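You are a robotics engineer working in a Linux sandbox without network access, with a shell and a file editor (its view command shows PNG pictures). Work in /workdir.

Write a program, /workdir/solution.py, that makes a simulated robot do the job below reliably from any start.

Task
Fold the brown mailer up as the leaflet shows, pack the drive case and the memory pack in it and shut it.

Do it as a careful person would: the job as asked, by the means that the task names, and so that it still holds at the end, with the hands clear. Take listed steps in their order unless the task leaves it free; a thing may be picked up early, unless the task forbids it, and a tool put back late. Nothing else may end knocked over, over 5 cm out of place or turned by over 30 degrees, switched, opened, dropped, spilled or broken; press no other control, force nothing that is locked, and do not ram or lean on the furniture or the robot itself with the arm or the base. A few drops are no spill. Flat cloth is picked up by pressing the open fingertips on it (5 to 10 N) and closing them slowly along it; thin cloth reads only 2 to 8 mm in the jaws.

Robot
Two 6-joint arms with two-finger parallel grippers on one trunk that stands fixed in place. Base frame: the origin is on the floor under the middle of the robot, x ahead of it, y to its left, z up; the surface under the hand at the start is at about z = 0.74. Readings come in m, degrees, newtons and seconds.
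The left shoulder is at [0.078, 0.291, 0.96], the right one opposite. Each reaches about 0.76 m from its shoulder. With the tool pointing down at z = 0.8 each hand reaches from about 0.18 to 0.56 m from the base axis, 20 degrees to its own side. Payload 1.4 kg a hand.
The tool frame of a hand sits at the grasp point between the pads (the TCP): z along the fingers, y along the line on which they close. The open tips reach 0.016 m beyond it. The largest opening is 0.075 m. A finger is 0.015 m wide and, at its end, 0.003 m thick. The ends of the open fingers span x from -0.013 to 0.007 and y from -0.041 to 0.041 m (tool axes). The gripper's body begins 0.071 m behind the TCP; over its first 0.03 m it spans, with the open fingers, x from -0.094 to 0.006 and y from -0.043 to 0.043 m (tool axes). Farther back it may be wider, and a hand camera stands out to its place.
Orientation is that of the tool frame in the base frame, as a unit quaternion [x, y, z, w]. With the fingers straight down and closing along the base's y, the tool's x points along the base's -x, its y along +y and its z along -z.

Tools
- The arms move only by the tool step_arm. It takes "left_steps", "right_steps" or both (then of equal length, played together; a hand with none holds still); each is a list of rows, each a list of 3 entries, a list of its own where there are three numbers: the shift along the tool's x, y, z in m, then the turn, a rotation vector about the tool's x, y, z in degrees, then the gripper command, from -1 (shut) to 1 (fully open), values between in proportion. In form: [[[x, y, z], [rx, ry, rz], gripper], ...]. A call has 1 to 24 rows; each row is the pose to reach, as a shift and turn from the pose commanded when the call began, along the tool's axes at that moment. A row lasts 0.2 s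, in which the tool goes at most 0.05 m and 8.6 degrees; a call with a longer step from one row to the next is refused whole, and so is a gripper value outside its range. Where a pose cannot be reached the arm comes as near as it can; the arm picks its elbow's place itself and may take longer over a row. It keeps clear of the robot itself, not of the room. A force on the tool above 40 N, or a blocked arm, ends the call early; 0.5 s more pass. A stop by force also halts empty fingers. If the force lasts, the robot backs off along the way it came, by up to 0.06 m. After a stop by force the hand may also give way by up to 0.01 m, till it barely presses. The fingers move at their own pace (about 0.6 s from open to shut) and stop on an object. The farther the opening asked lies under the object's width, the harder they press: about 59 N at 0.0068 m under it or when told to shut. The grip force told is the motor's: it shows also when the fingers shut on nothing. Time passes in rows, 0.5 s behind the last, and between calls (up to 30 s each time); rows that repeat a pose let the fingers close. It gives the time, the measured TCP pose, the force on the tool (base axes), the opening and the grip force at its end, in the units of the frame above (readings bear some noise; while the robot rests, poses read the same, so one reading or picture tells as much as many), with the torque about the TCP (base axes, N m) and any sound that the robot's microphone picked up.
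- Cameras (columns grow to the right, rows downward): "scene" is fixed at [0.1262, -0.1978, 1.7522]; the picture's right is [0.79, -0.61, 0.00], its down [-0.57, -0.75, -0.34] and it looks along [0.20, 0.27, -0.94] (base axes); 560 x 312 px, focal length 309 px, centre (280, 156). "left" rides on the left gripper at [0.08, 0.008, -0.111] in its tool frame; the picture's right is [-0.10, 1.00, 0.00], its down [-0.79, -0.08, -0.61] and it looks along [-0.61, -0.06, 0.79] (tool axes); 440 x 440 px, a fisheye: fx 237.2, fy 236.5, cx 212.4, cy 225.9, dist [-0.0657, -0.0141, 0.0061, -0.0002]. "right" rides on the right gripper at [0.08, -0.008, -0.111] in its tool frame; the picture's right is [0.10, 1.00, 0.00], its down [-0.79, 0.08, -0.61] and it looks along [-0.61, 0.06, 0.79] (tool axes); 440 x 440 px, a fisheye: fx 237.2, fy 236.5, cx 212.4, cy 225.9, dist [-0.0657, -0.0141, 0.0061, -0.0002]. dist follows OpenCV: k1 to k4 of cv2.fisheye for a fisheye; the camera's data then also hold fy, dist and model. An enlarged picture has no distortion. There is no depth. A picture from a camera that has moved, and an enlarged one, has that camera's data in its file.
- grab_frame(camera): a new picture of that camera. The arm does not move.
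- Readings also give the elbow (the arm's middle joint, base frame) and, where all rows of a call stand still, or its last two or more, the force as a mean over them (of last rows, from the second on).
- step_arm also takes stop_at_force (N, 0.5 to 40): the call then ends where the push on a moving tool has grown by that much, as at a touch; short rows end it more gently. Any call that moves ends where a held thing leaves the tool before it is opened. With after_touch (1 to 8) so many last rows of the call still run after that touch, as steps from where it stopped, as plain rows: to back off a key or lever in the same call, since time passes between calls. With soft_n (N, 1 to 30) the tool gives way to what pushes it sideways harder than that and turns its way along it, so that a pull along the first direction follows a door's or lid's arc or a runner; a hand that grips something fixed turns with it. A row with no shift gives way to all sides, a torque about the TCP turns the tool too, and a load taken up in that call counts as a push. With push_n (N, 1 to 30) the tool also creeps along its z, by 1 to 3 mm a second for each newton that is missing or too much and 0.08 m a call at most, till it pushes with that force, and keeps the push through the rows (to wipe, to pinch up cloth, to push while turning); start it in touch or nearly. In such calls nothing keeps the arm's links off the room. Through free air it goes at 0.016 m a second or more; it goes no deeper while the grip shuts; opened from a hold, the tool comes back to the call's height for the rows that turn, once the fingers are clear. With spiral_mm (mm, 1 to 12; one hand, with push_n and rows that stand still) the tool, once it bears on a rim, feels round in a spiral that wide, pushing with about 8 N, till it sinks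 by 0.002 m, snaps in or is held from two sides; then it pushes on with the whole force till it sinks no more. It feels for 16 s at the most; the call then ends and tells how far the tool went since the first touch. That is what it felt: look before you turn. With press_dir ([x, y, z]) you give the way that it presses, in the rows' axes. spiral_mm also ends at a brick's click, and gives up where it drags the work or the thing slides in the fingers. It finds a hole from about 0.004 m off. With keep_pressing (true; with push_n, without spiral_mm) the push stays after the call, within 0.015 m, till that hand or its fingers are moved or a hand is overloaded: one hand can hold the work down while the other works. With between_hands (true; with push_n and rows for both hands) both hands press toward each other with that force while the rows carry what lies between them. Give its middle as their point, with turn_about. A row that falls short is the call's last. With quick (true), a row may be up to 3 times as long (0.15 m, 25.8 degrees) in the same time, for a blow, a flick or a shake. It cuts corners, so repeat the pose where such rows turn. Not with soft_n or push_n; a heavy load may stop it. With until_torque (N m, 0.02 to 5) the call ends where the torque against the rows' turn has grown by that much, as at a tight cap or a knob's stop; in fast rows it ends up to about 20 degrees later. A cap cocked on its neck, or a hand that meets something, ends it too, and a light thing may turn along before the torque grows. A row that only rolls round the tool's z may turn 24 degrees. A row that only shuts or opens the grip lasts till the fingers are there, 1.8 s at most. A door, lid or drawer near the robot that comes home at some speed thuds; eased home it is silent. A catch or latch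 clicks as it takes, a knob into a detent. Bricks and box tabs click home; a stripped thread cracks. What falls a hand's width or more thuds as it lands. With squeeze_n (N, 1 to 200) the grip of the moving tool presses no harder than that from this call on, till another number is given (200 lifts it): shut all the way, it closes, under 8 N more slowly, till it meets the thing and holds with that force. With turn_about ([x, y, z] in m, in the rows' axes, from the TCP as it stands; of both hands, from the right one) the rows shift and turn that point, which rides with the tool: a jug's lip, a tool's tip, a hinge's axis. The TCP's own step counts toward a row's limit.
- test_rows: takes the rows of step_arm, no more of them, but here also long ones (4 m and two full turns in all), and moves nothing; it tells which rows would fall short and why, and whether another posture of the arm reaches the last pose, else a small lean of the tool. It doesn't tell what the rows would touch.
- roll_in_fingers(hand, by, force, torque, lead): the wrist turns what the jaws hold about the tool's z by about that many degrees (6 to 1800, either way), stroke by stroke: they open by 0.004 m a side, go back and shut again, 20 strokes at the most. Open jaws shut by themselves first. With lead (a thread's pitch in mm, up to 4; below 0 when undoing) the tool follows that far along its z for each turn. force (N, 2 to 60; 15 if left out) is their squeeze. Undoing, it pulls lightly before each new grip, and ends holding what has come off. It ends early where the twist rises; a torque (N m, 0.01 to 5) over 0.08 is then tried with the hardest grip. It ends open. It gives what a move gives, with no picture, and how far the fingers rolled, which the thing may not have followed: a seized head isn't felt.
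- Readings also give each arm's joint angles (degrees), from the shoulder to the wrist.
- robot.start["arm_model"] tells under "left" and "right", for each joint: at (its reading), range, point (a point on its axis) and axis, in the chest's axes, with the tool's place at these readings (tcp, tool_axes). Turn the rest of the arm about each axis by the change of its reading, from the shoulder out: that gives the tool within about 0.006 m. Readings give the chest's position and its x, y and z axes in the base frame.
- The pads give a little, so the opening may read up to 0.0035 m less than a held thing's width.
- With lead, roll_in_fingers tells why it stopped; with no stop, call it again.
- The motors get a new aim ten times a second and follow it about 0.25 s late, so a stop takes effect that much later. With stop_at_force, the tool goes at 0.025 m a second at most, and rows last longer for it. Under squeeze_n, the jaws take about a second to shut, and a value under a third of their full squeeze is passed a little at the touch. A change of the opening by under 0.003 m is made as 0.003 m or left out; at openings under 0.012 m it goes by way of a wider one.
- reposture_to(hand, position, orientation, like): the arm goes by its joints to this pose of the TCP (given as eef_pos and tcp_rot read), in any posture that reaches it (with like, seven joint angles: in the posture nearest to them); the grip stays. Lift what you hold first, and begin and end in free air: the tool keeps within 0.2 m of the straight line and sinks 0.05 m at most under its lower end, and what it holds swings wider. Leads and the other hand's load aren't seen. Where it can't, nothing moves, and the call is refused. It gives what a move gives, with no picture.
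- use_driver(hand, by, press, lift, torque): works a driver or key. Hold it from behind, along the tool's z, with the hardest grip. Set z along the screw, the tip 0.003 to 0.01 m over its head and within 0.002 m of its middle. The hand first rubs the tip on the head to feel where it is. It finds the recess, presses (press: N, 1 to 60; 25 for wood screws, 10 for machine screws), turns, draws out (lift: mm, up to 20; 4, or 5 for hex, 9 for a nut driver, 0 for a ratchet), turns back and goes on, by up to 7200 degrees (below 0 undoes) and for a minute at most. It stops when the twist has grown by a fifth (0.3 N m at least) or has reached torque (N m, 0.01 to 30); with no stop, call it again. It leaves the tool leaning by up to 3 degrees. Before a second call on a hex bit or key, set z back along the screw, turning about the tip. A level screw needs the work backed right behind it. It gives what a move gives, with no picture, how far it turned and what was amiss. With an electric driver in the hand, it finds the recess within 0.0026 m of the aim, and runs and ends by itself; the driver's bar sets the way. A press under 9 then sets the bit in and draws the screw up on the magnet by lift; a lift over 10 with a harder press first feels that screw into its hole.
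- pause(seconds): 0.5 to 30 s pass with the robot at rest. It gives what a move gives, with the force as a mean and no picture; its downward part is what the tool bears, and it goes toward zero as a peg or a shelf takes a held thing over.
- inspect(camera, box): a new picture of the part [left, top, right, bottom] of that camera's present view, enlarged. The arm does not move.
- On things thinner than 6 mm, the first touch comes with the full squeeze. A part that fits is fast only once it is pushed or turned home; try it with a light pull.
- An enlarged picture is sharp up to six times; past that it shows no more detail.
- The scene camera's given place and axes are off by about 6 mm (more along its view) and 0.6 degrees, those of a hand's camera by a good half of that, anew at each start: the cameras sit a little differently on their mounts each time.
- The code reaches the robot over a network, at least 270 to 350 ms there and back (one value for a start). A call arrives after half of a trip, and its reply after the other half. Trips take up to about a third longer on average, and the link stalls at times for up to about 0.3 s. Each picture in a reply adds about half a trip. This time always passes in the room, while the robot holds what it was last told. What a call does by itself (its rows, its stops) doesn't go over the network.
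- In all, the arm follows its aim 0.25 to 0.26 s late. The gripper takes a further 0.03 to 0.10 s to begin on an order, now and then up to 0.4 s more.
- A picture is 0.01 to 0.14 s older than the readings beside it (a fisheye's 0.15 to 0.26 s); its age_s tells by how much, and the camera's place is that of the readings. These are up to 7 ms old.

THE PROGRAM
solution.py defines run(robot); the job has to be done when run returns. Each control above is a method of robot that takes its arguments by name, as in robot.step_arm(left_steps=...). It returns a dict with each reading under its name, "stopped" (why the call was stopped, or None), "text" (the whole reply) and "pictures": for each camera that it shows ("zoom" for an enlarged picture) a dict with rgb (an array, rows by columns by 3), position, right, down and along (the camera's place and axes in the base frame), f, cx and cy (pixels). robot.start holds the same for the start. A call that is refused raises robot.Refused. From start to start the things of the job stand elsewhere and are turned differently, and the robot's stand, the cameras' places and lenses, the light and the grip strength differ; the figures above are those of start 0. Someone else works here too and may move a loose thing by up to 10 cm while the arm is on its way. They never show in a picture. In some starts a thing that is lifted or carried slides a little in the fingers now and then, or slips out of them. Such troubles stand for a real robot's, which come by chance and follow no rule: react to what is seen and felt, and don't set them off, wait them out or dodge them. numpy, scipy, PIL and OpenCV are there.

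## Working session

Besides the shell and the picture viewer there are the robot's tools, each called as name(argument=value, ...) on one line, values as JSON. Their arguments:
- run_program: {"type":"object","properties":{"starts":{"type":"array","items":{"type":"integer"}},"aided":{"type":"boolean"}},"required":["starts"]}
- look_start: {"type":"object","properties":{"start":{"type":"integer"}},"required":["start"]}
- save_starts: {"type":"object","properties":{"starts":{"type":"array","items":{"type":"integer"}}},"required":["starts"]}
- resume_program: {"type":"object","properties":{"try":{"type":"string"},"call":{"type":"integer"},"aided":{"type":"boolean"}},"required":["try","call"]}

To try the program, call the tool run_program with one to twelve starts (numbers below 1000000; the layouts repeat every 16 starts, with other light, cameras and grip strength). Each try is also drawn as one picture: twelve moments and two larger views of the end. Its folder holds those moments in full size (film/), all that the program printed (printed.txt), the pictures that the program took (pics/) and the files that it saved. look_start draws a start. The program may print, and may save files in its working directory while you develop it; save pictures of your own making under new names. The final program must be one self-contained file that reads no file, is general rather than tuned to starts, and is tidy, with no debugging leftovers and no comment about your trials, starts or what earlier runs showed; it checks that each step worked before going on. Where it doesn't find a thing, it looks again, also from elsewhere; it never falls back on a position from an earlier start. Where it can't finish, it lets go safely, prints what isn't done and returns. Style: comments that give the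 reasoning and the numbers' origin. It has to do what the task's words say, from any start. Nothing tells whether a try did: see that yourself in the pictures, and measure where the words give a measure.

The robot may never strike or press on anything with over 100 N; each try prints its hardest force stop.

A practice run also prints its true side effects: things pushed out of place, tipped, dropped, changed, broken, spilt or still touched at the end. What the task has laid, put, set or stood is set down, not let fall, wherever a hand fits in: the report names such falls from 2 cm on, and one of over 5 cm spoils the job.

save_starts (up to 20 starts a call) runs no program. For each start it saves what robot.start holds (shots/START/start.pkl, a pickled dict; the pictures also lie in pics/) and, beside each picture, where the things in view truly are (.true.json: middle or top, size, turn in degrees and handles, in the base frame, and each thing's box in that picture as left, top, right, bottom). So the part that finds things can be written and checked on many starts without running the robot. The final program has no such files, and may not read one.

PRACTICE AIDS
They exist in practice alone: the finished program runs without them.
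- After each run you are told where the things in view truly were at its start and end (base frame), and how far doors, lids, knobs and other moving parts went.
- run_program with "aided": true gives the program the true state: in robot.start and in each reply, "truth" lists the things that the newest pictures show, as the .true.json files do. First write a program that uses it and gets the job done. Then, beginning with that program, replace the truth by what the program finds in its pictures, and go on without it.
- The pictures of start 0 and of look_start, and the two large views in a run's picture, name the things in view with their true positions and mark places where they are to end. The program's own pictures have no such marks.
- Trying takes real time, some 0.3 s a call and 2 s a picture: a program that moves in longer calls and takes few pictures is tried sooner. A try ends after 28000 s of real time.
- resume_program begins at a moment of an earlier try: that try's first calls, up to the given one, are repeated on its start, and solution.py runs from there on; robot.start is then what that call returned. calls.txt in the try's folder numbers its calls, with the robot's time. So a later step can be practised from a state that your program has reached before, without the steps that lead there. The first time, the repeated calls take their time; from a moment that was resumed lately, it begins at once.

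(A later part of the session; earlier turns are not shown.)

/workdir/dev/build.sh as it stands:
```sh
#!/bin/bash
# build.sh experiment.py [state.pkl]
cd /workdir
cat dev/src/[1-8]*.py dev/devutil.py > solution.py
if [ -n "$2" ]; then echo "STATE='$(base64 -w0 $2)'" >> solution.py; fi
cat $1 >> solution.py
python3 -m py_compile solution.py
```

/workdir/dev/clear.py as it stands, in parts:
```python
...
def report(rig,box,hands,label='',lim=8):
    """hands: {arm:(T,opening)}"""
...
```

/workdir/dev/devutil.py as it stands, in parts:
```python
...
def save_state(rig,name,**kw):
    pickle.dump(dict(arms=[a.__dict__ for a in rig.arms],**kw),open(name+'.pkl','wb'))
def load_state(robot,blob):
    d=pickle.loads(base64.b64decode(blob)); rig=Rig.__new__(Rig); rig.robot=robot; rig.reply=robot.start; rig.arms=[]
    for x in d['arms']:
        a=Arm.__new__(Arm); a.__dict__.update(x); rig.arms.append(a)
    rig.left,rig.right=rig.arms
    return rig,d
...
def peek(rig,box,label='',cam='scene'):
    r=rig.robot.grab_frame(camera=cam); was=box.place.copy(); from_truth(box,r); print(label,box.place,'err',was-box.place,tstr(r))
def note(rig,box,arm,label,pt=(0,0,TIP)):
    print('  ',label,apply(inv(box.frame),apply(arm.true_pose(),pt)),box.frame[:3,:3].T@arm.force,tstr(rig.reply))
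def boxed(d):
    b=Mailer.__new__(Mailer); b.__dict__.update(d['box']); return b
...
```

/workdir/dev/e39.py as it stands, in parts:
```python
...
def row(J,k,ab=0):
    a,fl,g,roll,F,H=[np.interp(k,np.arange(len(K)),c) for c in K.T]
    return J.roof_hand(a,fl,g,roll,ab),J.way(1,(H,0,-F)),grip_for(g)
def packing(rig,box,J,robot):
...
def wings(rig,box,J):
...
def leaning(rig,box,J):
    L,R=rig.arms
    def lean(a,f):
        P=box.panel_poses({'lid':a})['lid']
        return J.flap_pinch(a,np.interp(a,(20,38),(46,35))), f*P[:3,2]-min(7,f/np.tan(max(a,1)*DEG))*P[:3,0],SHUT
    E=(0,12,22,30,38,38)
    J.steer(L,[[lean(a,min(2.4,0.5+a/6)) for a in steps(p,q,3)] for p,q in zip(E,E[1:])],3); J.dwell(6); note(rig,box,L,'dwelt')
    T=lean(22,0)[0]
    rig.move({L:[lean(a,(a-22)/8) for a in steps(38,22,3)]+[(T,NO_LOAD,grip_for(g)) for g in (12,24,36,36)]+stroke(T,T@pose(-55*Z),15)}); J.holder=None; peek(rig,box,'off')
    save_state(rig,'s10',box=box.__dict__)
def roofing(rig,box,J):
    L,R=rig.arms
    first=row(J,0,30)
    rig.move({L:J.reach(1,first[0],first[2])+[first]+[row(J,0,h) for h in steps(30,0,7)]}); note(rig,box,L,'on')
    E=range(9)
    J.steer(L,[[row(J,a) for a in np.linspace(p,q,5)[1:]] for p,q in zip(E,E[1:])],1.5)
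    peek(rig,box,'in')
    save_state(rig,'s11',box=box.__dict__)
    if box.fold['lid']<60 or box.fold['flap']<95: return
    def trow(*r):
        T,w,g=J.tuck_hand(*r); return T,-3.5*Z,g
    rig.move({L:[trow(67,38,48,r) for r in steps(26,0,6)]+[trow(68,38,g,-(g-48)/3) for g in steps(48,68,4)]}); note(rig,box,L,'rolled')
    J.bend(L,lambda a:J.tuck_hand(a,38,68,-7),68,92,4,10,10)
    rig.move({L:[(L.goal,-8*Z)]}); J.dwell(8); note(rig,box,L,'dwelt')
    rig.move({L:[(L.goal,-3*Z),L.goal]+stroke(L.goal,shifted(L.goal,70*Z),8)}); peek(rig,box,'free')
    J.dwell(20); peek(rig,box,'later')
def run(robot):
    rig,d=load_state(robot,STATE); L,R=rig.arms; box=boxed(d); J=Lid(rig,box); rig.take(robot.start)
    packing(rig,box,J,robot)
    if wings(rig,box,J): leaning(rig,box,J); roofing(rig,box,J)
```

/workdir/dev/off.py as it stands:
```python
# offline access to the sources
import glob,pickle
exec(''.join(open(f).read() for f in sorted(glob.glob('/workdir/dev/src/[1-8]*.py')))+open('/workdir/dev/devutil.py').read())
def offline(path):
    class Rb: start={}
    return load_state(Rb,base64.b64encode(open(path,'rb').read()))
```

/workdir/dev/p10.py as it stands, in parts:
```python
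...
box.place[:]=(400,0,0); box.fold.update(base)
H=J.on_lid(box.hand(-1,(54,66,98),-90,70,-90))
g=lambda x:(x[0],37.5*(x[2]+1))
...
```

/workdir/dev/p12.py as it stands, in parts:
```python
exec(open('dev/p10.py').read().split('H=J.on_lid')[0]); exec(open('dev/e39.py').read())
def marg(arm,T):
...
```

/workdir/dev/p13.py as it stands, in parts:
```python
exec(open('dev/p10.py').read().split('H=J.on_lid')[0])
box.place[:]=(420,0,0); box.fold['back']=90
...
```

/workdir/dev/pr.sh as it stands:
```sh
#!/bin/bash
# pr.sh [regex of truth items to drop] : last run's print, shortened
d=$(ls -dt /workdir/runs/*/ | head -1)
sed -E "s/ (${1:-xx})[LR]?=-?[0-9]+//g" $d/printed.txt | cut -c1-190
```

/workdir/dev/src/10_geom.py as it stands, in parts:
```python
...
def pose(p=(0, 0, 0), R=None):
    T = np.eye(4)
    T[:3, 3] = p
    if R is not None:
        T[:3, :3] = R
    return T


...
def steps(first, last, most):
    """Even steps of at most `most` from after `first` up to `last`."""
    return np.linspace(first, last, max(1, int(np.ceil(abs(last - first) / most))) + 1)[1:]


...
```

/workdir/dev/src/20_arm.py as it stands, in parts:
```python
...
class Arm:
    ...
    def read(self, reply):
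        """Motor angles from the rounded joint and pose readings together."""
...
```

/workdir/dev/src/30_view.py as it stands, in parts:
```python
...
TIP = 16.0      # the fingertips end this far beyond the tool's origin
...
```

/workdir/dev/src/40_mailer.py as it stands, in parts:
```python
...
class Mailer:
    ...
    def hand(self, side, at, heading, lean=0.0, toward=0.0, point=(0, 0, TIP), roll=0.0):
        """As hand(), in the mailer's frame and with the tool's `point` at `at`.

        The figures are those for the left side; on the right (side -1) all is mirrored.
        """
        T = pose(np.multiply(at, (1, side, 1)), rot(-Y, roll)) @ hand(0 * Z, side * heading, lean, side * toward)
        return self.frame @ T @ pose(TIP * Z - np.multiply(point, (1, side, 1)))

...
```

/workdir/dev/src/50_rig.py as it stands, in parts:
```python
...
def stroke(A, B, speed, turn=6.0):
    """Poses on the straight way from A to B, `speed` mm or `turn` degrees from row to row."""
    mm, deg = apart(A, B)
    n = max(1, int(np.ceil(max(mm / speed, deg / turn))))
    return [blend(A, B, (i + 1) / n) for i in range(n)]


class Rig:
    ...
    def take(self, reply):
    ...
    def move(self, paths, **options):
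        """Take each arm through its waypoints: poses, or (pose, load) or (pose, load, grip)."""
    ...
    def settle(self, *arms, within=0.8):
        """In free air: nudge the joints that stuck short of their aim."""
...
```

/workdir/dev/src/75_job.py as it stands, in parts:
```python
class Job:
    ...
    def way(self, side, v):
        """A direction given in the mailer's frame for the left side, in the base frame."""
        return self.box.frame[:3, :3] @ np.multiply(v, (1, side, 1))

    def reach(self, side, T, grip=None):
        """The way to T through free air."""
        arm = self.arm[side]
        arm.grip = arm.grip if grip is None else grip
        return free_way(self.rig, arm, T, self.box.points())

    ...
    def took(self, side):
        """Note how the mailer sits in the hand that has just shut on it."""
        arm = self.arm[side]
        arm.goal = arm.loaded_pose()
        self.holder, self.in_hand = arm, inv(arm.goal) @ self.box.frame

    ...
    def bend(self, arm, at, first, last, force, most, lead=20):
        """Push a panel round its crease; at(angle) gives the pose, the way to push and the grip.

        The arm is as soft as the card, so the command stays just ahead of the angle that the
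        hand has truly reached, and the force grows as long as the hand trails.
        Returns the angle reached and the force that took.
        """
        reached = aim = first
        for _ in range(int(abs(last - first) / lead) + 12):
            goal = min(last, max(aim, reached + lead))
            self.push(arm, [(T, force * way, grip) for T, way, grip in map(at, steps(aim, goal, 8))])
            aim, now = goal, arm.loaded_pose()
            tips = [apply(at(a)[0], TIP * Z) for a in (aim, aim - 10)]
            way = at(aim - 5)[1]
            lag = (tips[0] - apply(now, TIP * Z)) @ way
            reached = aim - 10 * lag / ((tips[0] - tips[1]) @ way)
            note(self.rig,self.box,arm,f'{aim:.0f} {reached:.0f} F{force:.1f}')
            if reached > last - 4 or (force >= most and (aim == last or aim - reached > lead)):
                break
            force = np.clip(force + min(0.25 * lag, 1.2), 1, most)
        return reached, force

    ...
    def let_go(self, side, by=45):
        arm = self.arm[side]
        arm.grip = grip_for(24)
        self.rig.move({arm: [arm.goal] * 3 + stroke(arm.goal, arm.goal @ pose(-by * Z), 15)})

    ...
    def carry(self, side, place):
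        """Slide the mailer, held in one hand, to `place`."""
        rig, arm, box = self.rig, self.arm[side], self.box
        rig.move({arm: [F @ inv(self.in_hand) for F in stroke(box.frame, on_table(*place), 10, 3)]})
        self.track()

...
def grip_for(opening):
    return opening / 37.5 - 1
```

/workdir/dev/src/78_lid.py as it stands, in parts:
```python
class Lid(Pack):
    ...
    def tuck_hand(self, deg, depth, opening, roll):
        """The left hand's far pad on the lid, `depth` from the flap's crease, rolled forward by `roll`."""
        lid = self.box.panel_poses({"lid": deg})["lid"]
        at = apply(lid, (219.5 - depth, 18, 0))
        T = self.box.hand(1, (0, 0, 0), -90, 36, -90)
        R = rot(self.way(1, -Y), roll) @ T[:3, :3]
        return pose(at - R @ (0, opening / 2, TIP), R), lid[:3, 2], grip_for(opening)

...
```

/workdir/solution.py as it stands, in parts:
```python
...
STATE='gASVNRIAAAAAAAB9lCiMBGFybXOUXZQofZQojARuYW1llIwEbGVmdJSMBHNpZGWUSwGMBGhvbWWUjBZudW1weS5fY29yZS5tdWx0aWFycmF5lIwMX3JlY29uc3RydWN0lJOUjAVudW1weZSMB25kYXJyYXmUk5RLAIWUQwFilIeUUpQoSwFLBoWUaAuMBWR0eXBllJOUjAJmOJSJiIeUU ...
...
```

resume_program(try="054_start3", call=184, aided=true)

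```text
start 3: the program ran to its end; ended at 668 s after 108 calls; force stops 0; side effects: mailer lid is still touched; mailer flap is still touched; picture: runs/071_start3/film.png
truly, at the start (base frame, m): brown mailer middle [0.383, -0.011, 0.741], turned -83.0 degrees; drive case middle [0.408, 0.301, 0.748], turned -161.0 degrees; brown mailer inside top [0.387, -0.011, 0.743], turned -83.0 degrees; memory pack middle [0.384, -0.375, 0.748], turned -52.0 degrees; brown mailer right inner wall middle [0.408, -0.201, 0.741], turned to 0.0 degrees (shut 90.0, open 0.0); brown mailer right wall top middle [0.404, -0.168, 0.741], turned to 0.0 degrees (shut 90.0, open 0.0); brown mailer right front ear middle [0.316, -0.135, 0.741], turned to -0.0 degrees (shut 90.0, open 0.0); brown mailer right outer wall middle [0.4, -0.134, 0.741], turned to -0.0 degrees (shut 90.0, open 0.0); brown mailer left front ear middle [0.286, 0.091, 0.741], turned to -0.0 degrees (shut 90.0, open 0.0); brown mailer right back ear middle [0.481, -0.113, 0.741], turned to 0.0 degrees (shut 90.0, open 0.0); brown mailer left outer wall middle [0.367, 0.112, 0.741], turned to -0.0 degrees (shut 90.0, open 0.0); brown mailer left wall top middle [0.363, 0.145, 0.741], turned to 0.0 degrees (shut 90.0, open 0.0); brown mailer left inner wall middle [0.358, 0.178, 0.741], turned to 0.0 degrees (shut 90.0, open 0.0); brown mailer front wall middle [0.3, -0.022, 0.741], turned to 0.0 degrees (shut 90.0, open 0.0); brown mailer back wall middle [0.467, 0.0, 0.741], turned to -0.0 degrees (shut 90.0, open 0.0); brown mailer left back ear middle [0.451, 0.112, 0.741], turned to 0.0 degrees (shut 90.0, open 0.0)
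truly, at the end (base frame, m): brown mailer middle [0.407, -0.008, 0.741], turned -90.0 degrees; drive case middle [0.405, 0.303, 0.748], turned -160.0 degrees; brown mailer inside top [0.411, -0.008, 0.743], turned -90.0 degrees; memory pack middle [0.41, -0.06, 0.751], turned 4.0 degrees; brown mailer lid middle [0.428, -0.008, 0.844], turned to 36.0 degrees (shut 90.0, open 0.0); brown mailer tuck flap middle [0.39, -0.008, 0.86], turned to 129.7 degrees (shut 90.0, open 0.0); brown mailer left lid wing middle [0.41, 0.075, 0.831], turned to 87.8 degrees (shut 90.0, open 0.0); brown mailer left wall top middle [0.406, 0.082, 0.803], turned to 81.2 degrees (shut 90.0, open 0.0); brown mailer back wall middle [0.46, -0.008, 0.772], turned to 91.0 degrees (shut 90.0, open 0.0); brown mailer right lid wing middle [0.41, -0.091, 0.831], turned to 87.1 degrees (shut 90.0, open 0.0); brown mailer front wall middle [0.353, -0.008, 0.772], turned to 90.5 degrees (shut 90.0, open 0.0); brown mailer left inner wall middle [0.406, 0.079, 0.774], turned to 98.0 degrees (shut 90.0, open 0.0); brown mailer left outer wall middle [0.406, 0.086, 0.772], turned to 89.6 degrees (shut 90.0, open 0.0); brown mailer right wall top middle [0.407, -0.098, 0.803], turned to 80.9 degrees (shut 90.0, open 0.0); brown mailer right outer wall middle [0.407, -0.101, 0.772], turned to 89.6 degrees (shut 90.0, open 0.0); brown mailer right inner wall middle [0.407, -0.094, 0.774], turned to 98.3 degrees (shut 90.0, open 0.0)
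truly, parts that move: brown mailer right inner wall turns from 90 (shut) to 0 (open) degrees: 0 at the start, 0 to 99.6 on the way, 98.3 at the end; brown mailer right wall top turns from 90 (shut) to 0 (open) degrees: 0 at the start, 0 to 80.9 on the way, 80.9 at the end; brown mailer right front ear turns from 90 (shut) to 0 (open) degrees: -0 at the start, -0 to 89.5 on the way, 89.5 at the end; brown mailer right outer wall turns from 90 (shut) to 0 (open) degrees: -0 at the start, -0 to 89.7 on the way, 89.6 at the end; brown mailer left front ear turns from 90 (shut) to 0 (open) degrees: -0 at the start, -0 to 89.9 on the way, 89.5 at the end; brown mailer right back ear turns from 90 (shut) to 0 (open) degrees: 0 at the start, 0 to 0 on the way, 0 at the end; brown mailer left outer wall turns from 90 (shut) to 0 (open) degrees: -0 at the start, -0 to 90.4 on the way, 89.6 at the end; brown mailer left wall top turns from 90 (shut) to 0 (open) degrees: 0 at the start, 0 to 81.4 on the way, 81.2 at the end
   1.9] err [-0.1  0.3 -0.1] [429 -6 742 y2 t0] 
   20 27 F3.0 [  68.  -119.9  101.9] [ 5.2 -0.7 -2.2] [429 -6 741 y2 t0] wingR=24
   47 41 F1.7 [  60.8 -112.2  103.4] [ 5.5 -3.5 -0.6] [429 -6 741 y2 t0] flap=47 wingR=40
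   61 66 F2.7 [  47.7 -102.5  104.4] [ 0.5 -1.9  0.4] [429 -6 742 y2 t0] wingR=63
   86 85 F2.0 [ 44.5 -87.9 105.9] [ 2.1 -1.6 -0.7] [429 -6 742 y1 t0] wingR=82
   105 106 F2.0 [ 44.4 -73.6 106.3] [-0.8 -1.7  1.8] [429 -6 742 y1 t0] wingR=102
   126 125 F1.9 [ 40.3 -58.2 104. ] [-0.1 -2.4  0.4] [429 -6 742 y1 t0] wingR=124
   145 148 F2.0 [ 39.5 -36.7 105.1] [-0.4 -1.7  1.5] [429 -6 742 y1 t0] wingR=142
34.7
   dwelt 33.6 [ 39.9 -39.2 103.4] [-1.   0.7  1.7] [429 -6 742 y1 t0] wingR=143
wing [418.7  -4.4   1.5] err [ 2.  -1.8  0.1] [429 -6 742 y1 t0] wingR=84
   [-1.1  1.3 -3.4] [-0.2  0.3 -0.7] [ 19.1  25.1 170. ] [-0.7  2.4  7.4] [427 -6 741 y1 t0] back=91 lid=7 flap=50
   [-0.9  0.5 -5.1] [-0.4  0.4 -1.7] [  0.9  25.8 164.1] [ 1.  -0.4  6.5] [427 -5 741 y1 t0] lid=16
   [-0.4 -0.2 -6.7] [-0.5  0.3 -3. ] [-13.   26.5 158.2] [ 1.2 -0.7  7.1] [426 -5 741 y0 t0] lid=24 flap=46
   [ 1.4  0.  -6.9] [-0.2  0.3 -3. ] [-26.7  26.1 149.9] [-0.7  1.8  7.8] [426 -5 741 y1 t0] lid=32 flap=41 wingR=86
   [ 2.   0.5 -6.3] [ 0.2  0.4 -3. ] [-27.4  25.8 148.9] [-2.3  1.2  8.7] [426 -6 741 y1 t0] 
   dwelt [-27.4  25.8 148.9] [-0.8  1.1  7.1] [426 -6 741 y1 t0] 
off [415.7  -5.    1.1] err [3.  0.7 0.4] [426 -7 741 y1 t0] lid=17 flap=57 wingR=84
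   on [ 15.3  16.1 177.5] [ 0.1 -0.4  0.4] [426 -7 741 y1 t0] 
   [ 2.9 -3.6  5.2] [ 0.6 -0.7  1. ] [  3.5  19.  155.4] [ 0.5 -0.4  1.1] [426 -7 741 y1 t0] lid=21 flap=75
   [-1.8 -1.1  2.2] [ 0.2 -0.9  1.5] [  5.6  15.9 135.2] [-3.7  0.2  0.8] [428 -8 741 y1 t0] lid=22 flap=97
   [-5.4  1.1  2.1] [-0.9 -0.7  1.5] [ 11.7  13.7 120.5] [-4.2  0.4  1.7] [434 -8 741 y-1 t0] lid=24 flap=111
   [-10.1   4.4   1.9] [-1.5  0.2  1.5] [ 10.5  12.  112.8] [ 3.5 -0.5  3.7] [429 -9 741 y0 t0] lid=26 flap=126
   [ 4.7 -2.   3.4] [-0.6 -0.2  1.5] [-10.6  18.2 106.8] [ 2.7 -0.2  1.8] [413 -4 741 y1 t0] lid=31 flap=128 wingR=86
   [-1.9  0.4 -2.1] [-1.  -0.1  1.1] [-12.6  15.2 101.2] [1.8 0.5 2.1] [409 -6 741 y1 t0] lid=30 flap=134
   [-8.6  3.1 -9.4] [-1.5  0.5 -0.8] [-11.5  12.6  93.3] [ 1.9 -0.2  2. ] [405 -7 741 y1 t0] lid=27 flap=131 wingR=85
   [-10.9   5.4 -15.5] [-1.5  1.5 -1.5] [-14.3  11.6  82.5] [-1.   1.  10.3] [407 -8 741 y0 t0] lid=36 flap=130 wingR=87
in [396.8  -6.2   0.4] err [18.9  1.1  0.8] [407 -8 741 y0 t0]
```

```bash
cd /workdir; dev/pr.sh 'fe|be|outer|top|inner' | head -18; grep -n grab runs/071_start3/calls.txt | tail -14 | tr '\n' ';'
```

```text
free [421.7   2.7   0. ] err [ 0.5  0.4 -0. ] [432 1 741 y0 t0] front=91 back=89 wingL=1
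memory pack 50.4 0.0
memory pack 43.0 9.9
memory pack 43.0 10.0
   over [ -0.3 -31.   31.3] [ 2.   2.8 -0.3] [432 1 741 y0 t0] 
   down [ -2.  -30.3   8.7] [-0.1  0.3  8.2] [432 1 741 y0 t0] 
   pushed [  2.1 -29.1  10.8] [-0.9 -0.9 -0.6] [432 -5 741 y0 t0] 
drive case 50.4 0.0
drive case 37.8 12.9
drive case 37.8 12.4
stopped: stopped in row 1 (left hand): the held thing left the tool; the commanded pose is now the measured one
   over [ 9.1 25.3 35.4] [ 1.2 -1.3  0.1] [432 -5 743 y0 t1] 
   down [ 3.  28.4  4.2] [-0.6  0.8  1. ] [432 -5 742 y0 t1] lid=-1
packed [419.8  -4.1   1.9] err [ 2.   6.8 -1.8] [430 -6 741 y2 t0] 
memory pack [  0.8 -49.2  11. ] 4
drive case [-15.8 309.4   8. ] -162
lid 2.1 [419.   -3.9   1.4] err [ 0.8 -0.2  0.4] [429 -6 742 y1 t1] 
   20 24 F3.0 [ 68.8 121.6 101.5] [ 6.8  1.1 -1. ] [427 -7 744 y3 t2] lid=1 wingL=20
169:169 409.6 s grab_frame;182:182 431.1 s grab_frame;184:184 433.2 s grab_frame;188:188 440.3 s grab_frame;228:228 525.7 s grab_frame;229:229 526.2 s grab_frame;232:232 536.4 s grab_frame;246:246 565.6 s grab_frame;257:257 588.8 s grab_frame;259:259 595.5 s grab_frame;261:261 599.3 s grab_frame;274:274 626.9 s grab_frame;282:282 645.9 s grab_frame;292:292 667.5 s grab_frame;
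```

```bash
cd /workdir
cat >> dev/src/78_lid.py <<'E'

    def hold_ridge(self, side, force):
        """Press on a side wall's outer edge, which finds its way between the slightly open tips."""
        rig, arm = self.rig, self.arm[side]
        T = self.box.hand(side, (5, 95, 58.5), 0, 45, -90, (0, 4, TIP))
        before = T @ pose(-30 * Z)
        rig.move({arm: self.reach(side, before, grip_for(8)) + stroke(before, T @ pose(-10 * Z), 7)})
        rig.settle(arm)
        rig.move({arm: stroke(arm.goal, T, 4) + [(T, self.way(side, (0, -1, -f))) for f in steps(0, force, 3)]})
E
python3 - <<'E'
s=open('/workdir/dev/e39.py').read()
s=s[:s.index('def run')]+'''def run(robot):
    rig,d=load_state(robot,STATE); L,R=rig.arms; box=boxed(d); J=Lid(rig,box); rig.take(robot.start)
    J.hold_ridge(-1,18); note(rig,box,R,'ridge',(0,-4,TIP))
    roofing(rig,box,J)
'''
s=s.replace('J.way(1,(H,0,-F))','0.7*J.way(1,(H,0,-F))').replace("zip(E,E[1:])],1.5)","zip(E,E[1:])],3)")
open('/workdir/dev/e40.py','w').write(s)
E
dev/build.sh dev/e40.py runs/071_start3/s10.pkl
cat > dev/p11.py <<'E'
exec(open('dev/p10.py').read().split('H=J.on_lid')[0]); exec(open('dev/e39.py').read())
g=lambda x:(x[0],37.5*(x[2]+1))
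box.place[:]=(416,-5,1); box.fold['wing',1]=87; box.fold['wing',-1]=84; box.fold['back']=90
H=(box.hand(-1, (5, 95, 58.5), 0, 45, -90, (0, 4, TIP)),8)
for k,(a,f,op,*_) in list(enumerate(K))[::2]:
    box.fold['lid']=a; box.fold['flap']=f; T=row(J,k)[0]; report(rig,box,{L:(T,op),R:H},f"{a}")
for r in ((67,38,48,0),(92,38,68,-7)): box.fold['lid']=r[0]; report(rig,box,{L:g(J.tuck_hand(*r)),R:H},'tuck')
E
python3 dev/p11.py
```

```text
16.0 | L q=[30, 31, 78, 48, 59, -52] tip(flap:0) fing(flap:2) | R q=[10, 43, 96, 30, 46, 14] tip(outerR:1,topR:0,innerR:2) fing(topR:8,wingR:7) | hands 133 links 165
23.0 | L q=[30, 36, 79, 49, 55, -51] tip(flap:0) fing(flap:4) | R q=[10, 43, 96, 30, 46, 14] tip(outerR:1,topR:0,innerR:2) fing(topR:8,wingR:6) | hands 123 links 158
27.0 | L q=[29, 39, 78, 47, 54, -52] tip(lid:0,flap:0) fing(lid:4,flap:2) | R q=[10, 43, 96, 30, 46, 14] tip(outerR:1,topR:0,innerR:2,wingR:2) fing(topR:8,wingR:6) | hands 113 links 154
45.0 | L q=[36, 22, 112, 11, 68, -50] tip(lid:0,flap:0) fing(lid:3,flap:2) | R q=[10, 43, 96, 30, 46, 14] tip(outerR:1,topR:0,innerR:2,wingR:0) fing(topR:8,wingR:7) | hands 108 links 157
66.0 | L q=[41, 21, 128, -14, 77, -51] tip(lid:0,flap:0) fing(front:6,lid:0,flap:2) | R q=[10, 43, 96, 30, 46, 14] tip(outerR:1,topR:0,innerR:2,wingR:2) fing(topR:8) | hands 101 links 164
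tuck | L q=[34, 27, 105, 23, 60, -48] tip(lid:0) fing(lid:4) | R q=[10, 43, 96, 30, 46, 14] tip(outerR:1,topR:0,innerR:2,wingR:2) fing(topR:8) | hands 105 links 156
tuck | L q=[33, 32, 104, 24, 56, -47] tip(lid:0) fing(lid:4) | R q=[10, 43, 96, 30, 46, 14] tip(outerR:1,topR:0,innerR:2) fing(topR:8) | hands 100 links 154
```

```bash
cd /workdir; sed -i 's/(5, 95, 58.5)/(20, 95, 58.5)/' dev/src/78_lid.py; dev/build.sh dev/e40.py runs/071_start3/s10.pkl
```

```text
(no output)
```

resume_program(try="071_start3", call=282, aided=true)

```text
start 3: the program crashed; ended at 648 s after 6 calls; force stops 0; side effects: none; picture: runs/072_start3/film.png
truly, at the start (base frame, m): brown mailer middle [0.383, -0.011, 0.741], turned -83.0 degrees; drive case middle [0.408, 0.301, 0.748], turned -161.0 degrees; brown mailer inside top [0.387, -0.011, 0.743], turned -83.0 degrees; memory pack middle [0.384, -0.375, 0.748], turned -52.0 degrees; brown mailer right inner wall middle [0.408, -0.201, 0.741], turned to 0.0 degrees (shut 90.0, open 0.0); brown mailer right wall top middle [0.404, -0.168, 0.741], turned to 0.0 degrees (shut 90.0, open 0.0); brown mailer right front ear middle [0.316, -0.135, 0.741], turned to -0.0 degrees (shut 90.0, open 0.0); brown mailer right outer wall middle [0.4, -0.134, 0.741], turned to -0.0 degrees (shut 90.0, open 0.0); brown mailer left front ear middle [0.286, 0.091, 0.741], turned to -0.0 degrees (shut 90.0, open 0.0); brown mailer right back ear middle [0.481, -0.113, 0.741], turned to 0.0 degrees (shut 90.0, open 0.0); brown mailer left outer wall middle [0.367, 0.112, 0.741], turned to -0.0 degrees (shut 90.0, open 0.0); brown mailer left wall top middle [0.363, 0.145, 0.741], turned to 0.0 degrees (shut 90.0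, open 0.0); brown mailer left inner wall middle [0.358, 0.178, 0.741], turned to 0.0 degrees (shut 90.0, open 0.0); brown mailer front wall middle [0.3, -0.022, 0.741], turned to 0.0 degrees (shut 90.0, open 0.0); brown mailer back wall middle [0.467, 0.0, 0.741], turned to -0.0 degrees (shut 90.0, open 0.0); brown mailer left back ear middle [0.451, 0.112, 0.741], turned to 0.0 degrees (shut 90.0, open 0.0)
truly, at the end (base frame, m): brown mailer middle [0.378, 0.012, 0.741], turned -109.0 degrees; drive case middle [0.294, 0.135, 0.748], turned 51.0 degrees; brown mailer inside top [0.382, 0.01, 0.743], turned -109.0 degrees; memory pack middle [0.364, -0.038, 0.751], turned -13.0 degrees; brown mailer right outer wall middle [0.348, -0.077, 0.772], turned to 89.6 degrees (shut 90.0, open 0.0); brown mailer right inner wall middle [0.35, -0.07, 0.774], turned to 98.3 degrees (shut 90.0, open 0.0); brown mailer right wall top middle [0.349, -0.074, 0.803], turned to 80.9 degrees (shut 90.0, open 0.0); brown mailer right lid wing middle [0.392, -0.103, 0.855], turned to 1.4 degrees (shut 90.0, open 0.0); brown mailer back wall middle [0.429, -0.006, 0.772], turned to 90.9 degrees (shut 90.0, open 0.0); brown mailer lid middle [0.427, -0.005, 0.855], turned to 1.3 degrees (shut 90.0, open 0.0); brown mailer front wall middle [0.328, 0.029, 0.772], turned to 90.6 degrees (shut 90.0, open 0.0); brown mailer tuck flap middle [0.424, -0.004, 0.934], turned to 0.1 degrees (shut 90.0, open 0.0); brown mailer left back ear middle [0.436, 0.087, 0.77], turned to 89.5 degrees (shut 90.0, open 0.0); brown mailer left inner wall middle [0.406, 0.093, 0.774], turned to 98.0 degrees (shut 90.0, open 0.0); brown mailer left outer wall middle [0.409, 0.1, 0.772], turned to 89.6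 degrees (shut 90.0, open 0.0); brown mailer left wall top middle [0.408, 0.097, 0.803], turned to 81.2 degrees (shut 90.0, open 0.0)
truly, parts that move: brown mailer right inner wall turns from 90 (shut) to 0 (open) degrees: 0 at the start, 0 to 99.6 on the way, 98.3 at the end; brown mailer right wall top turns from 90 (shut) to 0 (open) degrees: 0 at the start, 0 to 80.9 on the way, 80.9 at the end; brown mailer right front ear turns from 90 (shut) to 0 (open) degrees: -0 at the start, -0 to 89.5 on the way, 89.5 at the end; brown mailer right outer wall turns from 90 (shut) to 0 (open) degrees: -0 at the start, -0 to 89.7 on the way, 89.6 at the end; brown mailer left front ear turns from 90 (shut) to 0 (open) degrees: -0 at the start, -0 to 89.9 on the way, 89.5 at the end; brown mailer right back ear turns from 90 (shut) to 0 (open) degrees: 0 at the start, 0 to 0 on the way, 0 at the end; brown mailer left outer wall turns from 90 (shut) to 0 (open) degrees: -0 at the start, -0 to 90.4 on the way, 89.6 at the end; brown mailer left wall top turns from 90 (shut) to 0 (open) degrees: 0 at the start, 0 to 81.4 on the way, 81.2 at the end
   ridge [ -14.  -115.6   -0.1] [ 2.8 -2.4  8.7] [378 12 741 y-19 t0] front=91 back=91 lid=1 outerL=90 topL=81 innerL=98 feR=90 outerR=90 topR=81 innerR=98 wingR=1
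stopped: left hand out of reach, approached as far as the arm can: row 4 (row 4: joint 4 at its end (1 is at the shoulder); short by 0.021 m and 0.0 degrees)
Traceback (most recent call last):
  File "solution.py", line 1561, in run
    roofing(rig,box,J)
    ~~~~~~~^^^^^^^^^^^
  File "solution.py", line 1545, in roofing
    rig.move({L:J.reach(1,first[0],first[2])+[first]+[row(J,0,h) for h in steps(30,0,7)]}); note(rig,box,L,'on')
    ~~~~~~~~^^^^^^^^^^^^^^^^^^^^^^^^^^^^^^^^^^^^^^^^^^^^^^^^^^^^^^^^^^^^^^^^^^^^^^^^^^^^^^
  File "solution.py", line 662, in move
    return self.send(commands, **options)
           ~~~~~~~~~^^^^^^^^^^^^^^^^^^^^^
  File "solution.py", line 616, in send
    raise Failed(why)
<run_path>.Failed: left hand out of reach, approached as far as the arm can: row 4 (row 4: joint 4 at its end (1 is at the shoulder); short by 0.021 m and 0.0 degrees)
```

```bash
cd /workdir
sed -i 's/if reached > last - 4 or (force/if (aim == last and reached > last - 4) or (force/' dev/src/75_job.py
python3 - <<'E'
s=open('/workdir/dev/e40.py').read()
s=s[:s.index('def run')]+'''def run(robot):
    rig,d=load_state(robot,STATE); L,R=rig.arms; box=boxed(d); J=Lid(rig,box); rig.take(robot.start)
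    J.let_go(1,70); J.took(-1)
    J.carry(-1,(420,0,0)); J.let_go(-1,70); J.holder=None; peek(rig,box,'free')
    if not wings(rig,box,J): return
    J.hold_ridge(-1,18); note(rig,box,R,'ridge',(0,-4,TIP))
    save_state(rig,'s9b',box=box.__dict__)
    leaning(rig,box,J)
    roofing(rig,box,J)
'''
open('/workdir/dev/e40.py','w').write(s)
E
dev/build.sh dev/e40.py runs/054_start3/s6.pkl
```

```text
(no output)
```

resume_program(try="054_start3", call=184, aided=true)

```text
start 3: the program ran to its end; ended at 638 s after 85 calls; force stops 0; side effects: mailer right roll is still touched; picture: runs/073_start3/film.png
truly, at the start (base frame, m): brown mailer middle [0.383, -0.011, 0.741], turned -83.0 degrees; drive case middle [0.408, 0.301, 0.748], turned -161.0 degrees; brown mailer inside top [0.387, -0.011, 0.743], turned -83.0 degrees; memory pack middle [0.384, -0.375, 0.748], turned -52.0 degrees; brown mailer right inner wall middle [0.408, -0.201, 0.741], turned to 0.0 degrees (shut 90.0, open 0.0); brown mailer right wall top middle [0.404, -0.168, 0.741], turned to 0.0 degrees (shut 90.0, open 0.0); brown mailer right front ear middle [0.316, -0.135, 0.741], turned to -0.0 degrees (shut 90.0, open 0.0); brown mailer right outer wall middle [0.4, -0.134, 0.741], turned to -0.0 degrees (shut 90.0, open 0.0); brown mailer left front ear middle [0.286, 0.091, 0.741], turned to -0.0 degrees (shut 90.0, open 0.0); brown mailer right back ear middle [0.481, -0.113, 0.741], turned to 0.0 degrees (shut 90.0, open 0.0); brown mailer left outer wall middle [0.367, 0.112, 0.741], turned to -0.0 degrees (shut 90.0, open 0.0); brown mailer left wall top middle [0.363, 0.145, 0.741], turned to 0.0 degrees (shut 90.0, open 0.0); brown mailer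 left inner wall middle [0.358, 0.178, 0.741], turned to 0.0 degrees (shut 90.0, open 0.0); brown mailer front wall middle [0.3, -0.022, 0.741], turned to 0.0 degrees (shut 90.0, open 0.0); brown mailer back wall middle [0.467, 0.0, 0.741], turned to -0.0 degrees (shut 90.0, open 0.0); brown mailer left back ear middle [0.451, 0.112, 0.741], turned to 0.0 degrees (shut 90.0, open 0.0)
truly, at the end (base frame, m): brown mailer middle [0.429, 0.001, 0.741], turned -91.0 degrees; drive case middle [0.408, 0.301, 0.748], turned -161.0 degrees; memory pack middle [0.384, -0.375, 0.748], turned -52.0 degrees; brown mailer right wall top middle [0.427, -0.089, 0.803], turned to 85.0 degrees (shut 90.0, open 0.0); brown mailer right lid wing middle [0.428, -0.082, 0.778], turned to 88.6 degrees (shut 90.0, open 0.0); brown mailer right outer wall middle [0.427, -0.092, 0.772], turned to 90.2 degrees (shut 90.0, open 0.0); brown mailer right inner wall middle [0.427, -0.085, 0.773], turned to 94.7 degrees (shut 90.0, open 0.0); brown mailer lid middle [0.429, 0.001, 0.8], turned to 91.1 degrees (shut 90.0, open 0.0); brown mailer left wall top middle [0.431, 0.091, 0.803], turned to 81.2 degrees (shut 90.0, open 0.0); brown mailer back wall middle [0.482, 0.0, 0.772], turned to 91.1 degrees (shut 90.0, open 0.0); brown mailer front wall middle [0.374, 0.002, 0.772], turned to 89.3 degrees (shut 90.0, open 0.0); brown mailer tuck flap middle [0.378, 0.002, 0.771], turned to 88.5 degrees (shut 90.0, open 0.0); brown mailer left front ear middle [0.4, 0.092, 0.771], turned to 89.5 degrees (shut 90.0, open 0.0); brown mailer left inner wall middle [0.431, 0.087, 0.774], turned to 98.0 degrees (shut 90.0, open 0.0); brown mailer left outer wall middle [0.431, 0.094, 0.772], turned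 to 89.6 degrees (shut 90.0, open 0.0); mailer leaflet middle [0.761, -0.103, 0.873], turned -91.0 degrees
truly, parts that move: brown mailer right inner wall turns from 90 (shut) to 0 (open) degrees: 0 at the start, 0 to 99.6 on the way, 94.7 at the end; brown mailer right wall top turns from 90 (shut) to 0 (open) degrees: 0 at the start, 0 to 85 on the way, 85 at the end; brown mailer right front ear turns from 90 (shut) to 0 (open) degrees: -0 at the start, -0 to 89.7 on the way, 89.7 at the end; brown mailer right outer wall turns from 90 (shut) to 0 (open) degrees: -0 at the start, -0 to 90.2 on the way, 90.2 at the end; brown mailer left front ear turns from 90 (shut) to 0 (open) degrees: -0 at the start, -0 to 89.9 on the way, 89.5 at the end; brown mailer right back ear turns from 90 (shut) to 0 (open) degrees: 0 at the start, 0 to 0 on the way, 0 at the end; brown mailer left outer wall turns from 90 (shut) to 0 (open) degrees: -0 at the start, -0 to 90.4 on the way, 89.6 at the end; brown mailer left wall top turns from 90 (shut) to 0 (open) degrees: 0 at the start, 0 to 81.4 on the way, 81.2 at the end
31.8 [ 37.9 -36.  103.5] [ 0.9 -1.  -0.5] [430 1 742 y-1 t0] 
wing [419.7   2.8  -1.2] err [ 3.5 -1.3 -0.2] [430 1 742 y-1 t0] wingR=84
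   ridge [ 16.7 -96.5  51.9] [-0.5  0.2 17.8] [429 1 741 y-1 t0] innerR=97
   [-2.1  0.3 -2.5] [-0.4  0.1 -0.5] [ 18.4  26.3 167.9] [1.  0.4 7.9] [429 1 741 y-1 t0] back=91 lid=9 topR=82
   [-0.4 -0.4 -3. ] [-0.5 -0.  -1.1] [ -1.1  26.6 161.1] [ 1.3 -0.5  7.1] [429 1 741 y-1 t0] lid=20 flap=47
   [-1.4 -0.7 -3.5] [-0.8 -0.2 -1.8] [-13.   26.6 155.3] [0.4 0.8 6.6] [429 1 741 y-1 t0] lid=27 flap=43 wingR=86
   [ 1.5 -0.4 -2.5] [-0.5 -0.2 -2.3] [-28.   26.2 145.5] [-0.2  1.4  6.9] [429 1 741 y-1 t0] lid=37 flap=36 wingR=88
   [ 2.1 -0.6 -2.1] [-0.1 -0.4 -2.7] [-28.6  26.4 144.8] [-1.6  2.4  7.9] [429 1 741 y-1 t0] 
   dwelt [-28.6  26.3 144.8] [-0.1  0.9  6.8] [429 1 741 y-1 t0] 
off [418.9   2.7  -0.9] err [ 0.8  0.1 -0.3] [429 1 741 y-1 t0] lid=20 flap=54 topR=83 innerR=96 wingR=84
   on [ 15.6  15.1 178.5] [-0.5 -0.3  1.1] [429 1 741 y-1 t0] 
   [ 3.8 -2.6  4.1] [ 0.8 -0.5  0.8] [  3.2  18.  156.7] [ 0.7 -0.6  1.7] [429 1 741 y-1 t0] lid=23 flap=70
   [-0.8 -1.9  0.4] [ 0.6 -0.9  0.9] [  4.2  16.6 137.5] [-1.8  0.8  1. ] [429 1 741 y-1 t0] lid=25 flap=92
   [-0.6 -0.9  0.7] [ 0.5 -1.1  1. ] [  7.5  15.9 122.2] [-4.   0.5  2.3] [429 1 741 y-1 t0] lid=27 flap=111 topR=84 innerR=95 wingR=86
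   [-2.6  1.5 -1.1] [-0.1 -0.8  0.8] [  6.3  14.2 116.9] [ 0.6 -0.4  3.2] [429 1 741 y-1 t0] lid=28 flap=118
   [-5.5  2.9  1.7] [-1.2 -0.2  1.2] [ -0.3  13.6 108.6] [ 2.5 -1.   2. ] [429 1 741 y-1 t0] lid=33 flap=126 wingR=87
   [-3.6  2.  -2.9] [-1.9  0.2  0.6] [-10.8  13.9 102.3] [ 2.8 -0.2  1.8] [429 1 741 y-1 t0] lid=42 flap=122 wingR=88
   [-2.8  2.2 -7.9] [-2.4  0.6 -1. ] [-17.1  13.9  91.8] [0.5 0.8 4.9] [429 1 741 y-1 t0] lid=50 flap=121
   [ 4.4  1.5 -0.1] [-1.5  0.9 -1. ] [-27.8  14.8  69.8] [1.5 0.3 4.2] [429 1 741 y-1 t0] lid=73 flap=112 wingL=89
in [418.9   2.7  -1. ] err [-0.1  0.   0.1] [429 1 741 y-1 t0] 
   rolled [-38.3  22.8  83.7] [-1.   0.5  0.5] [429 1 741 y-1 t0] lid=74 flap=102
   78 79 F4.0 [-40.5  21.8  77.1] [1.3 0.8 2.5] [429 1 741 y-1 t0] lid=80 flap=98
   89 89 F3.7 [-41.1  21.8  66.2] [0.1 0.4 3.7] [429 1 741 y-1 t0] front=89 lid=91 flap=88 topR=85
   92 89 F3.6 [-40.7  21.9  65.9] [-0.3  1.8  8. ] [429 1 741 y-1 t0] 
   dwelt [-41.3  22.4  64.9] [-0.6  1.4 11.3] [429 1 741 y-1 t0] 
free [418.9   2.7  -0.9] err [ 0.1 -0.  -0.1] [429 1 741 y-1 t0] 
later [418.9   2.7  -0.9] err [0. 0. 0.] [429 1 741 y-1 t0]
```

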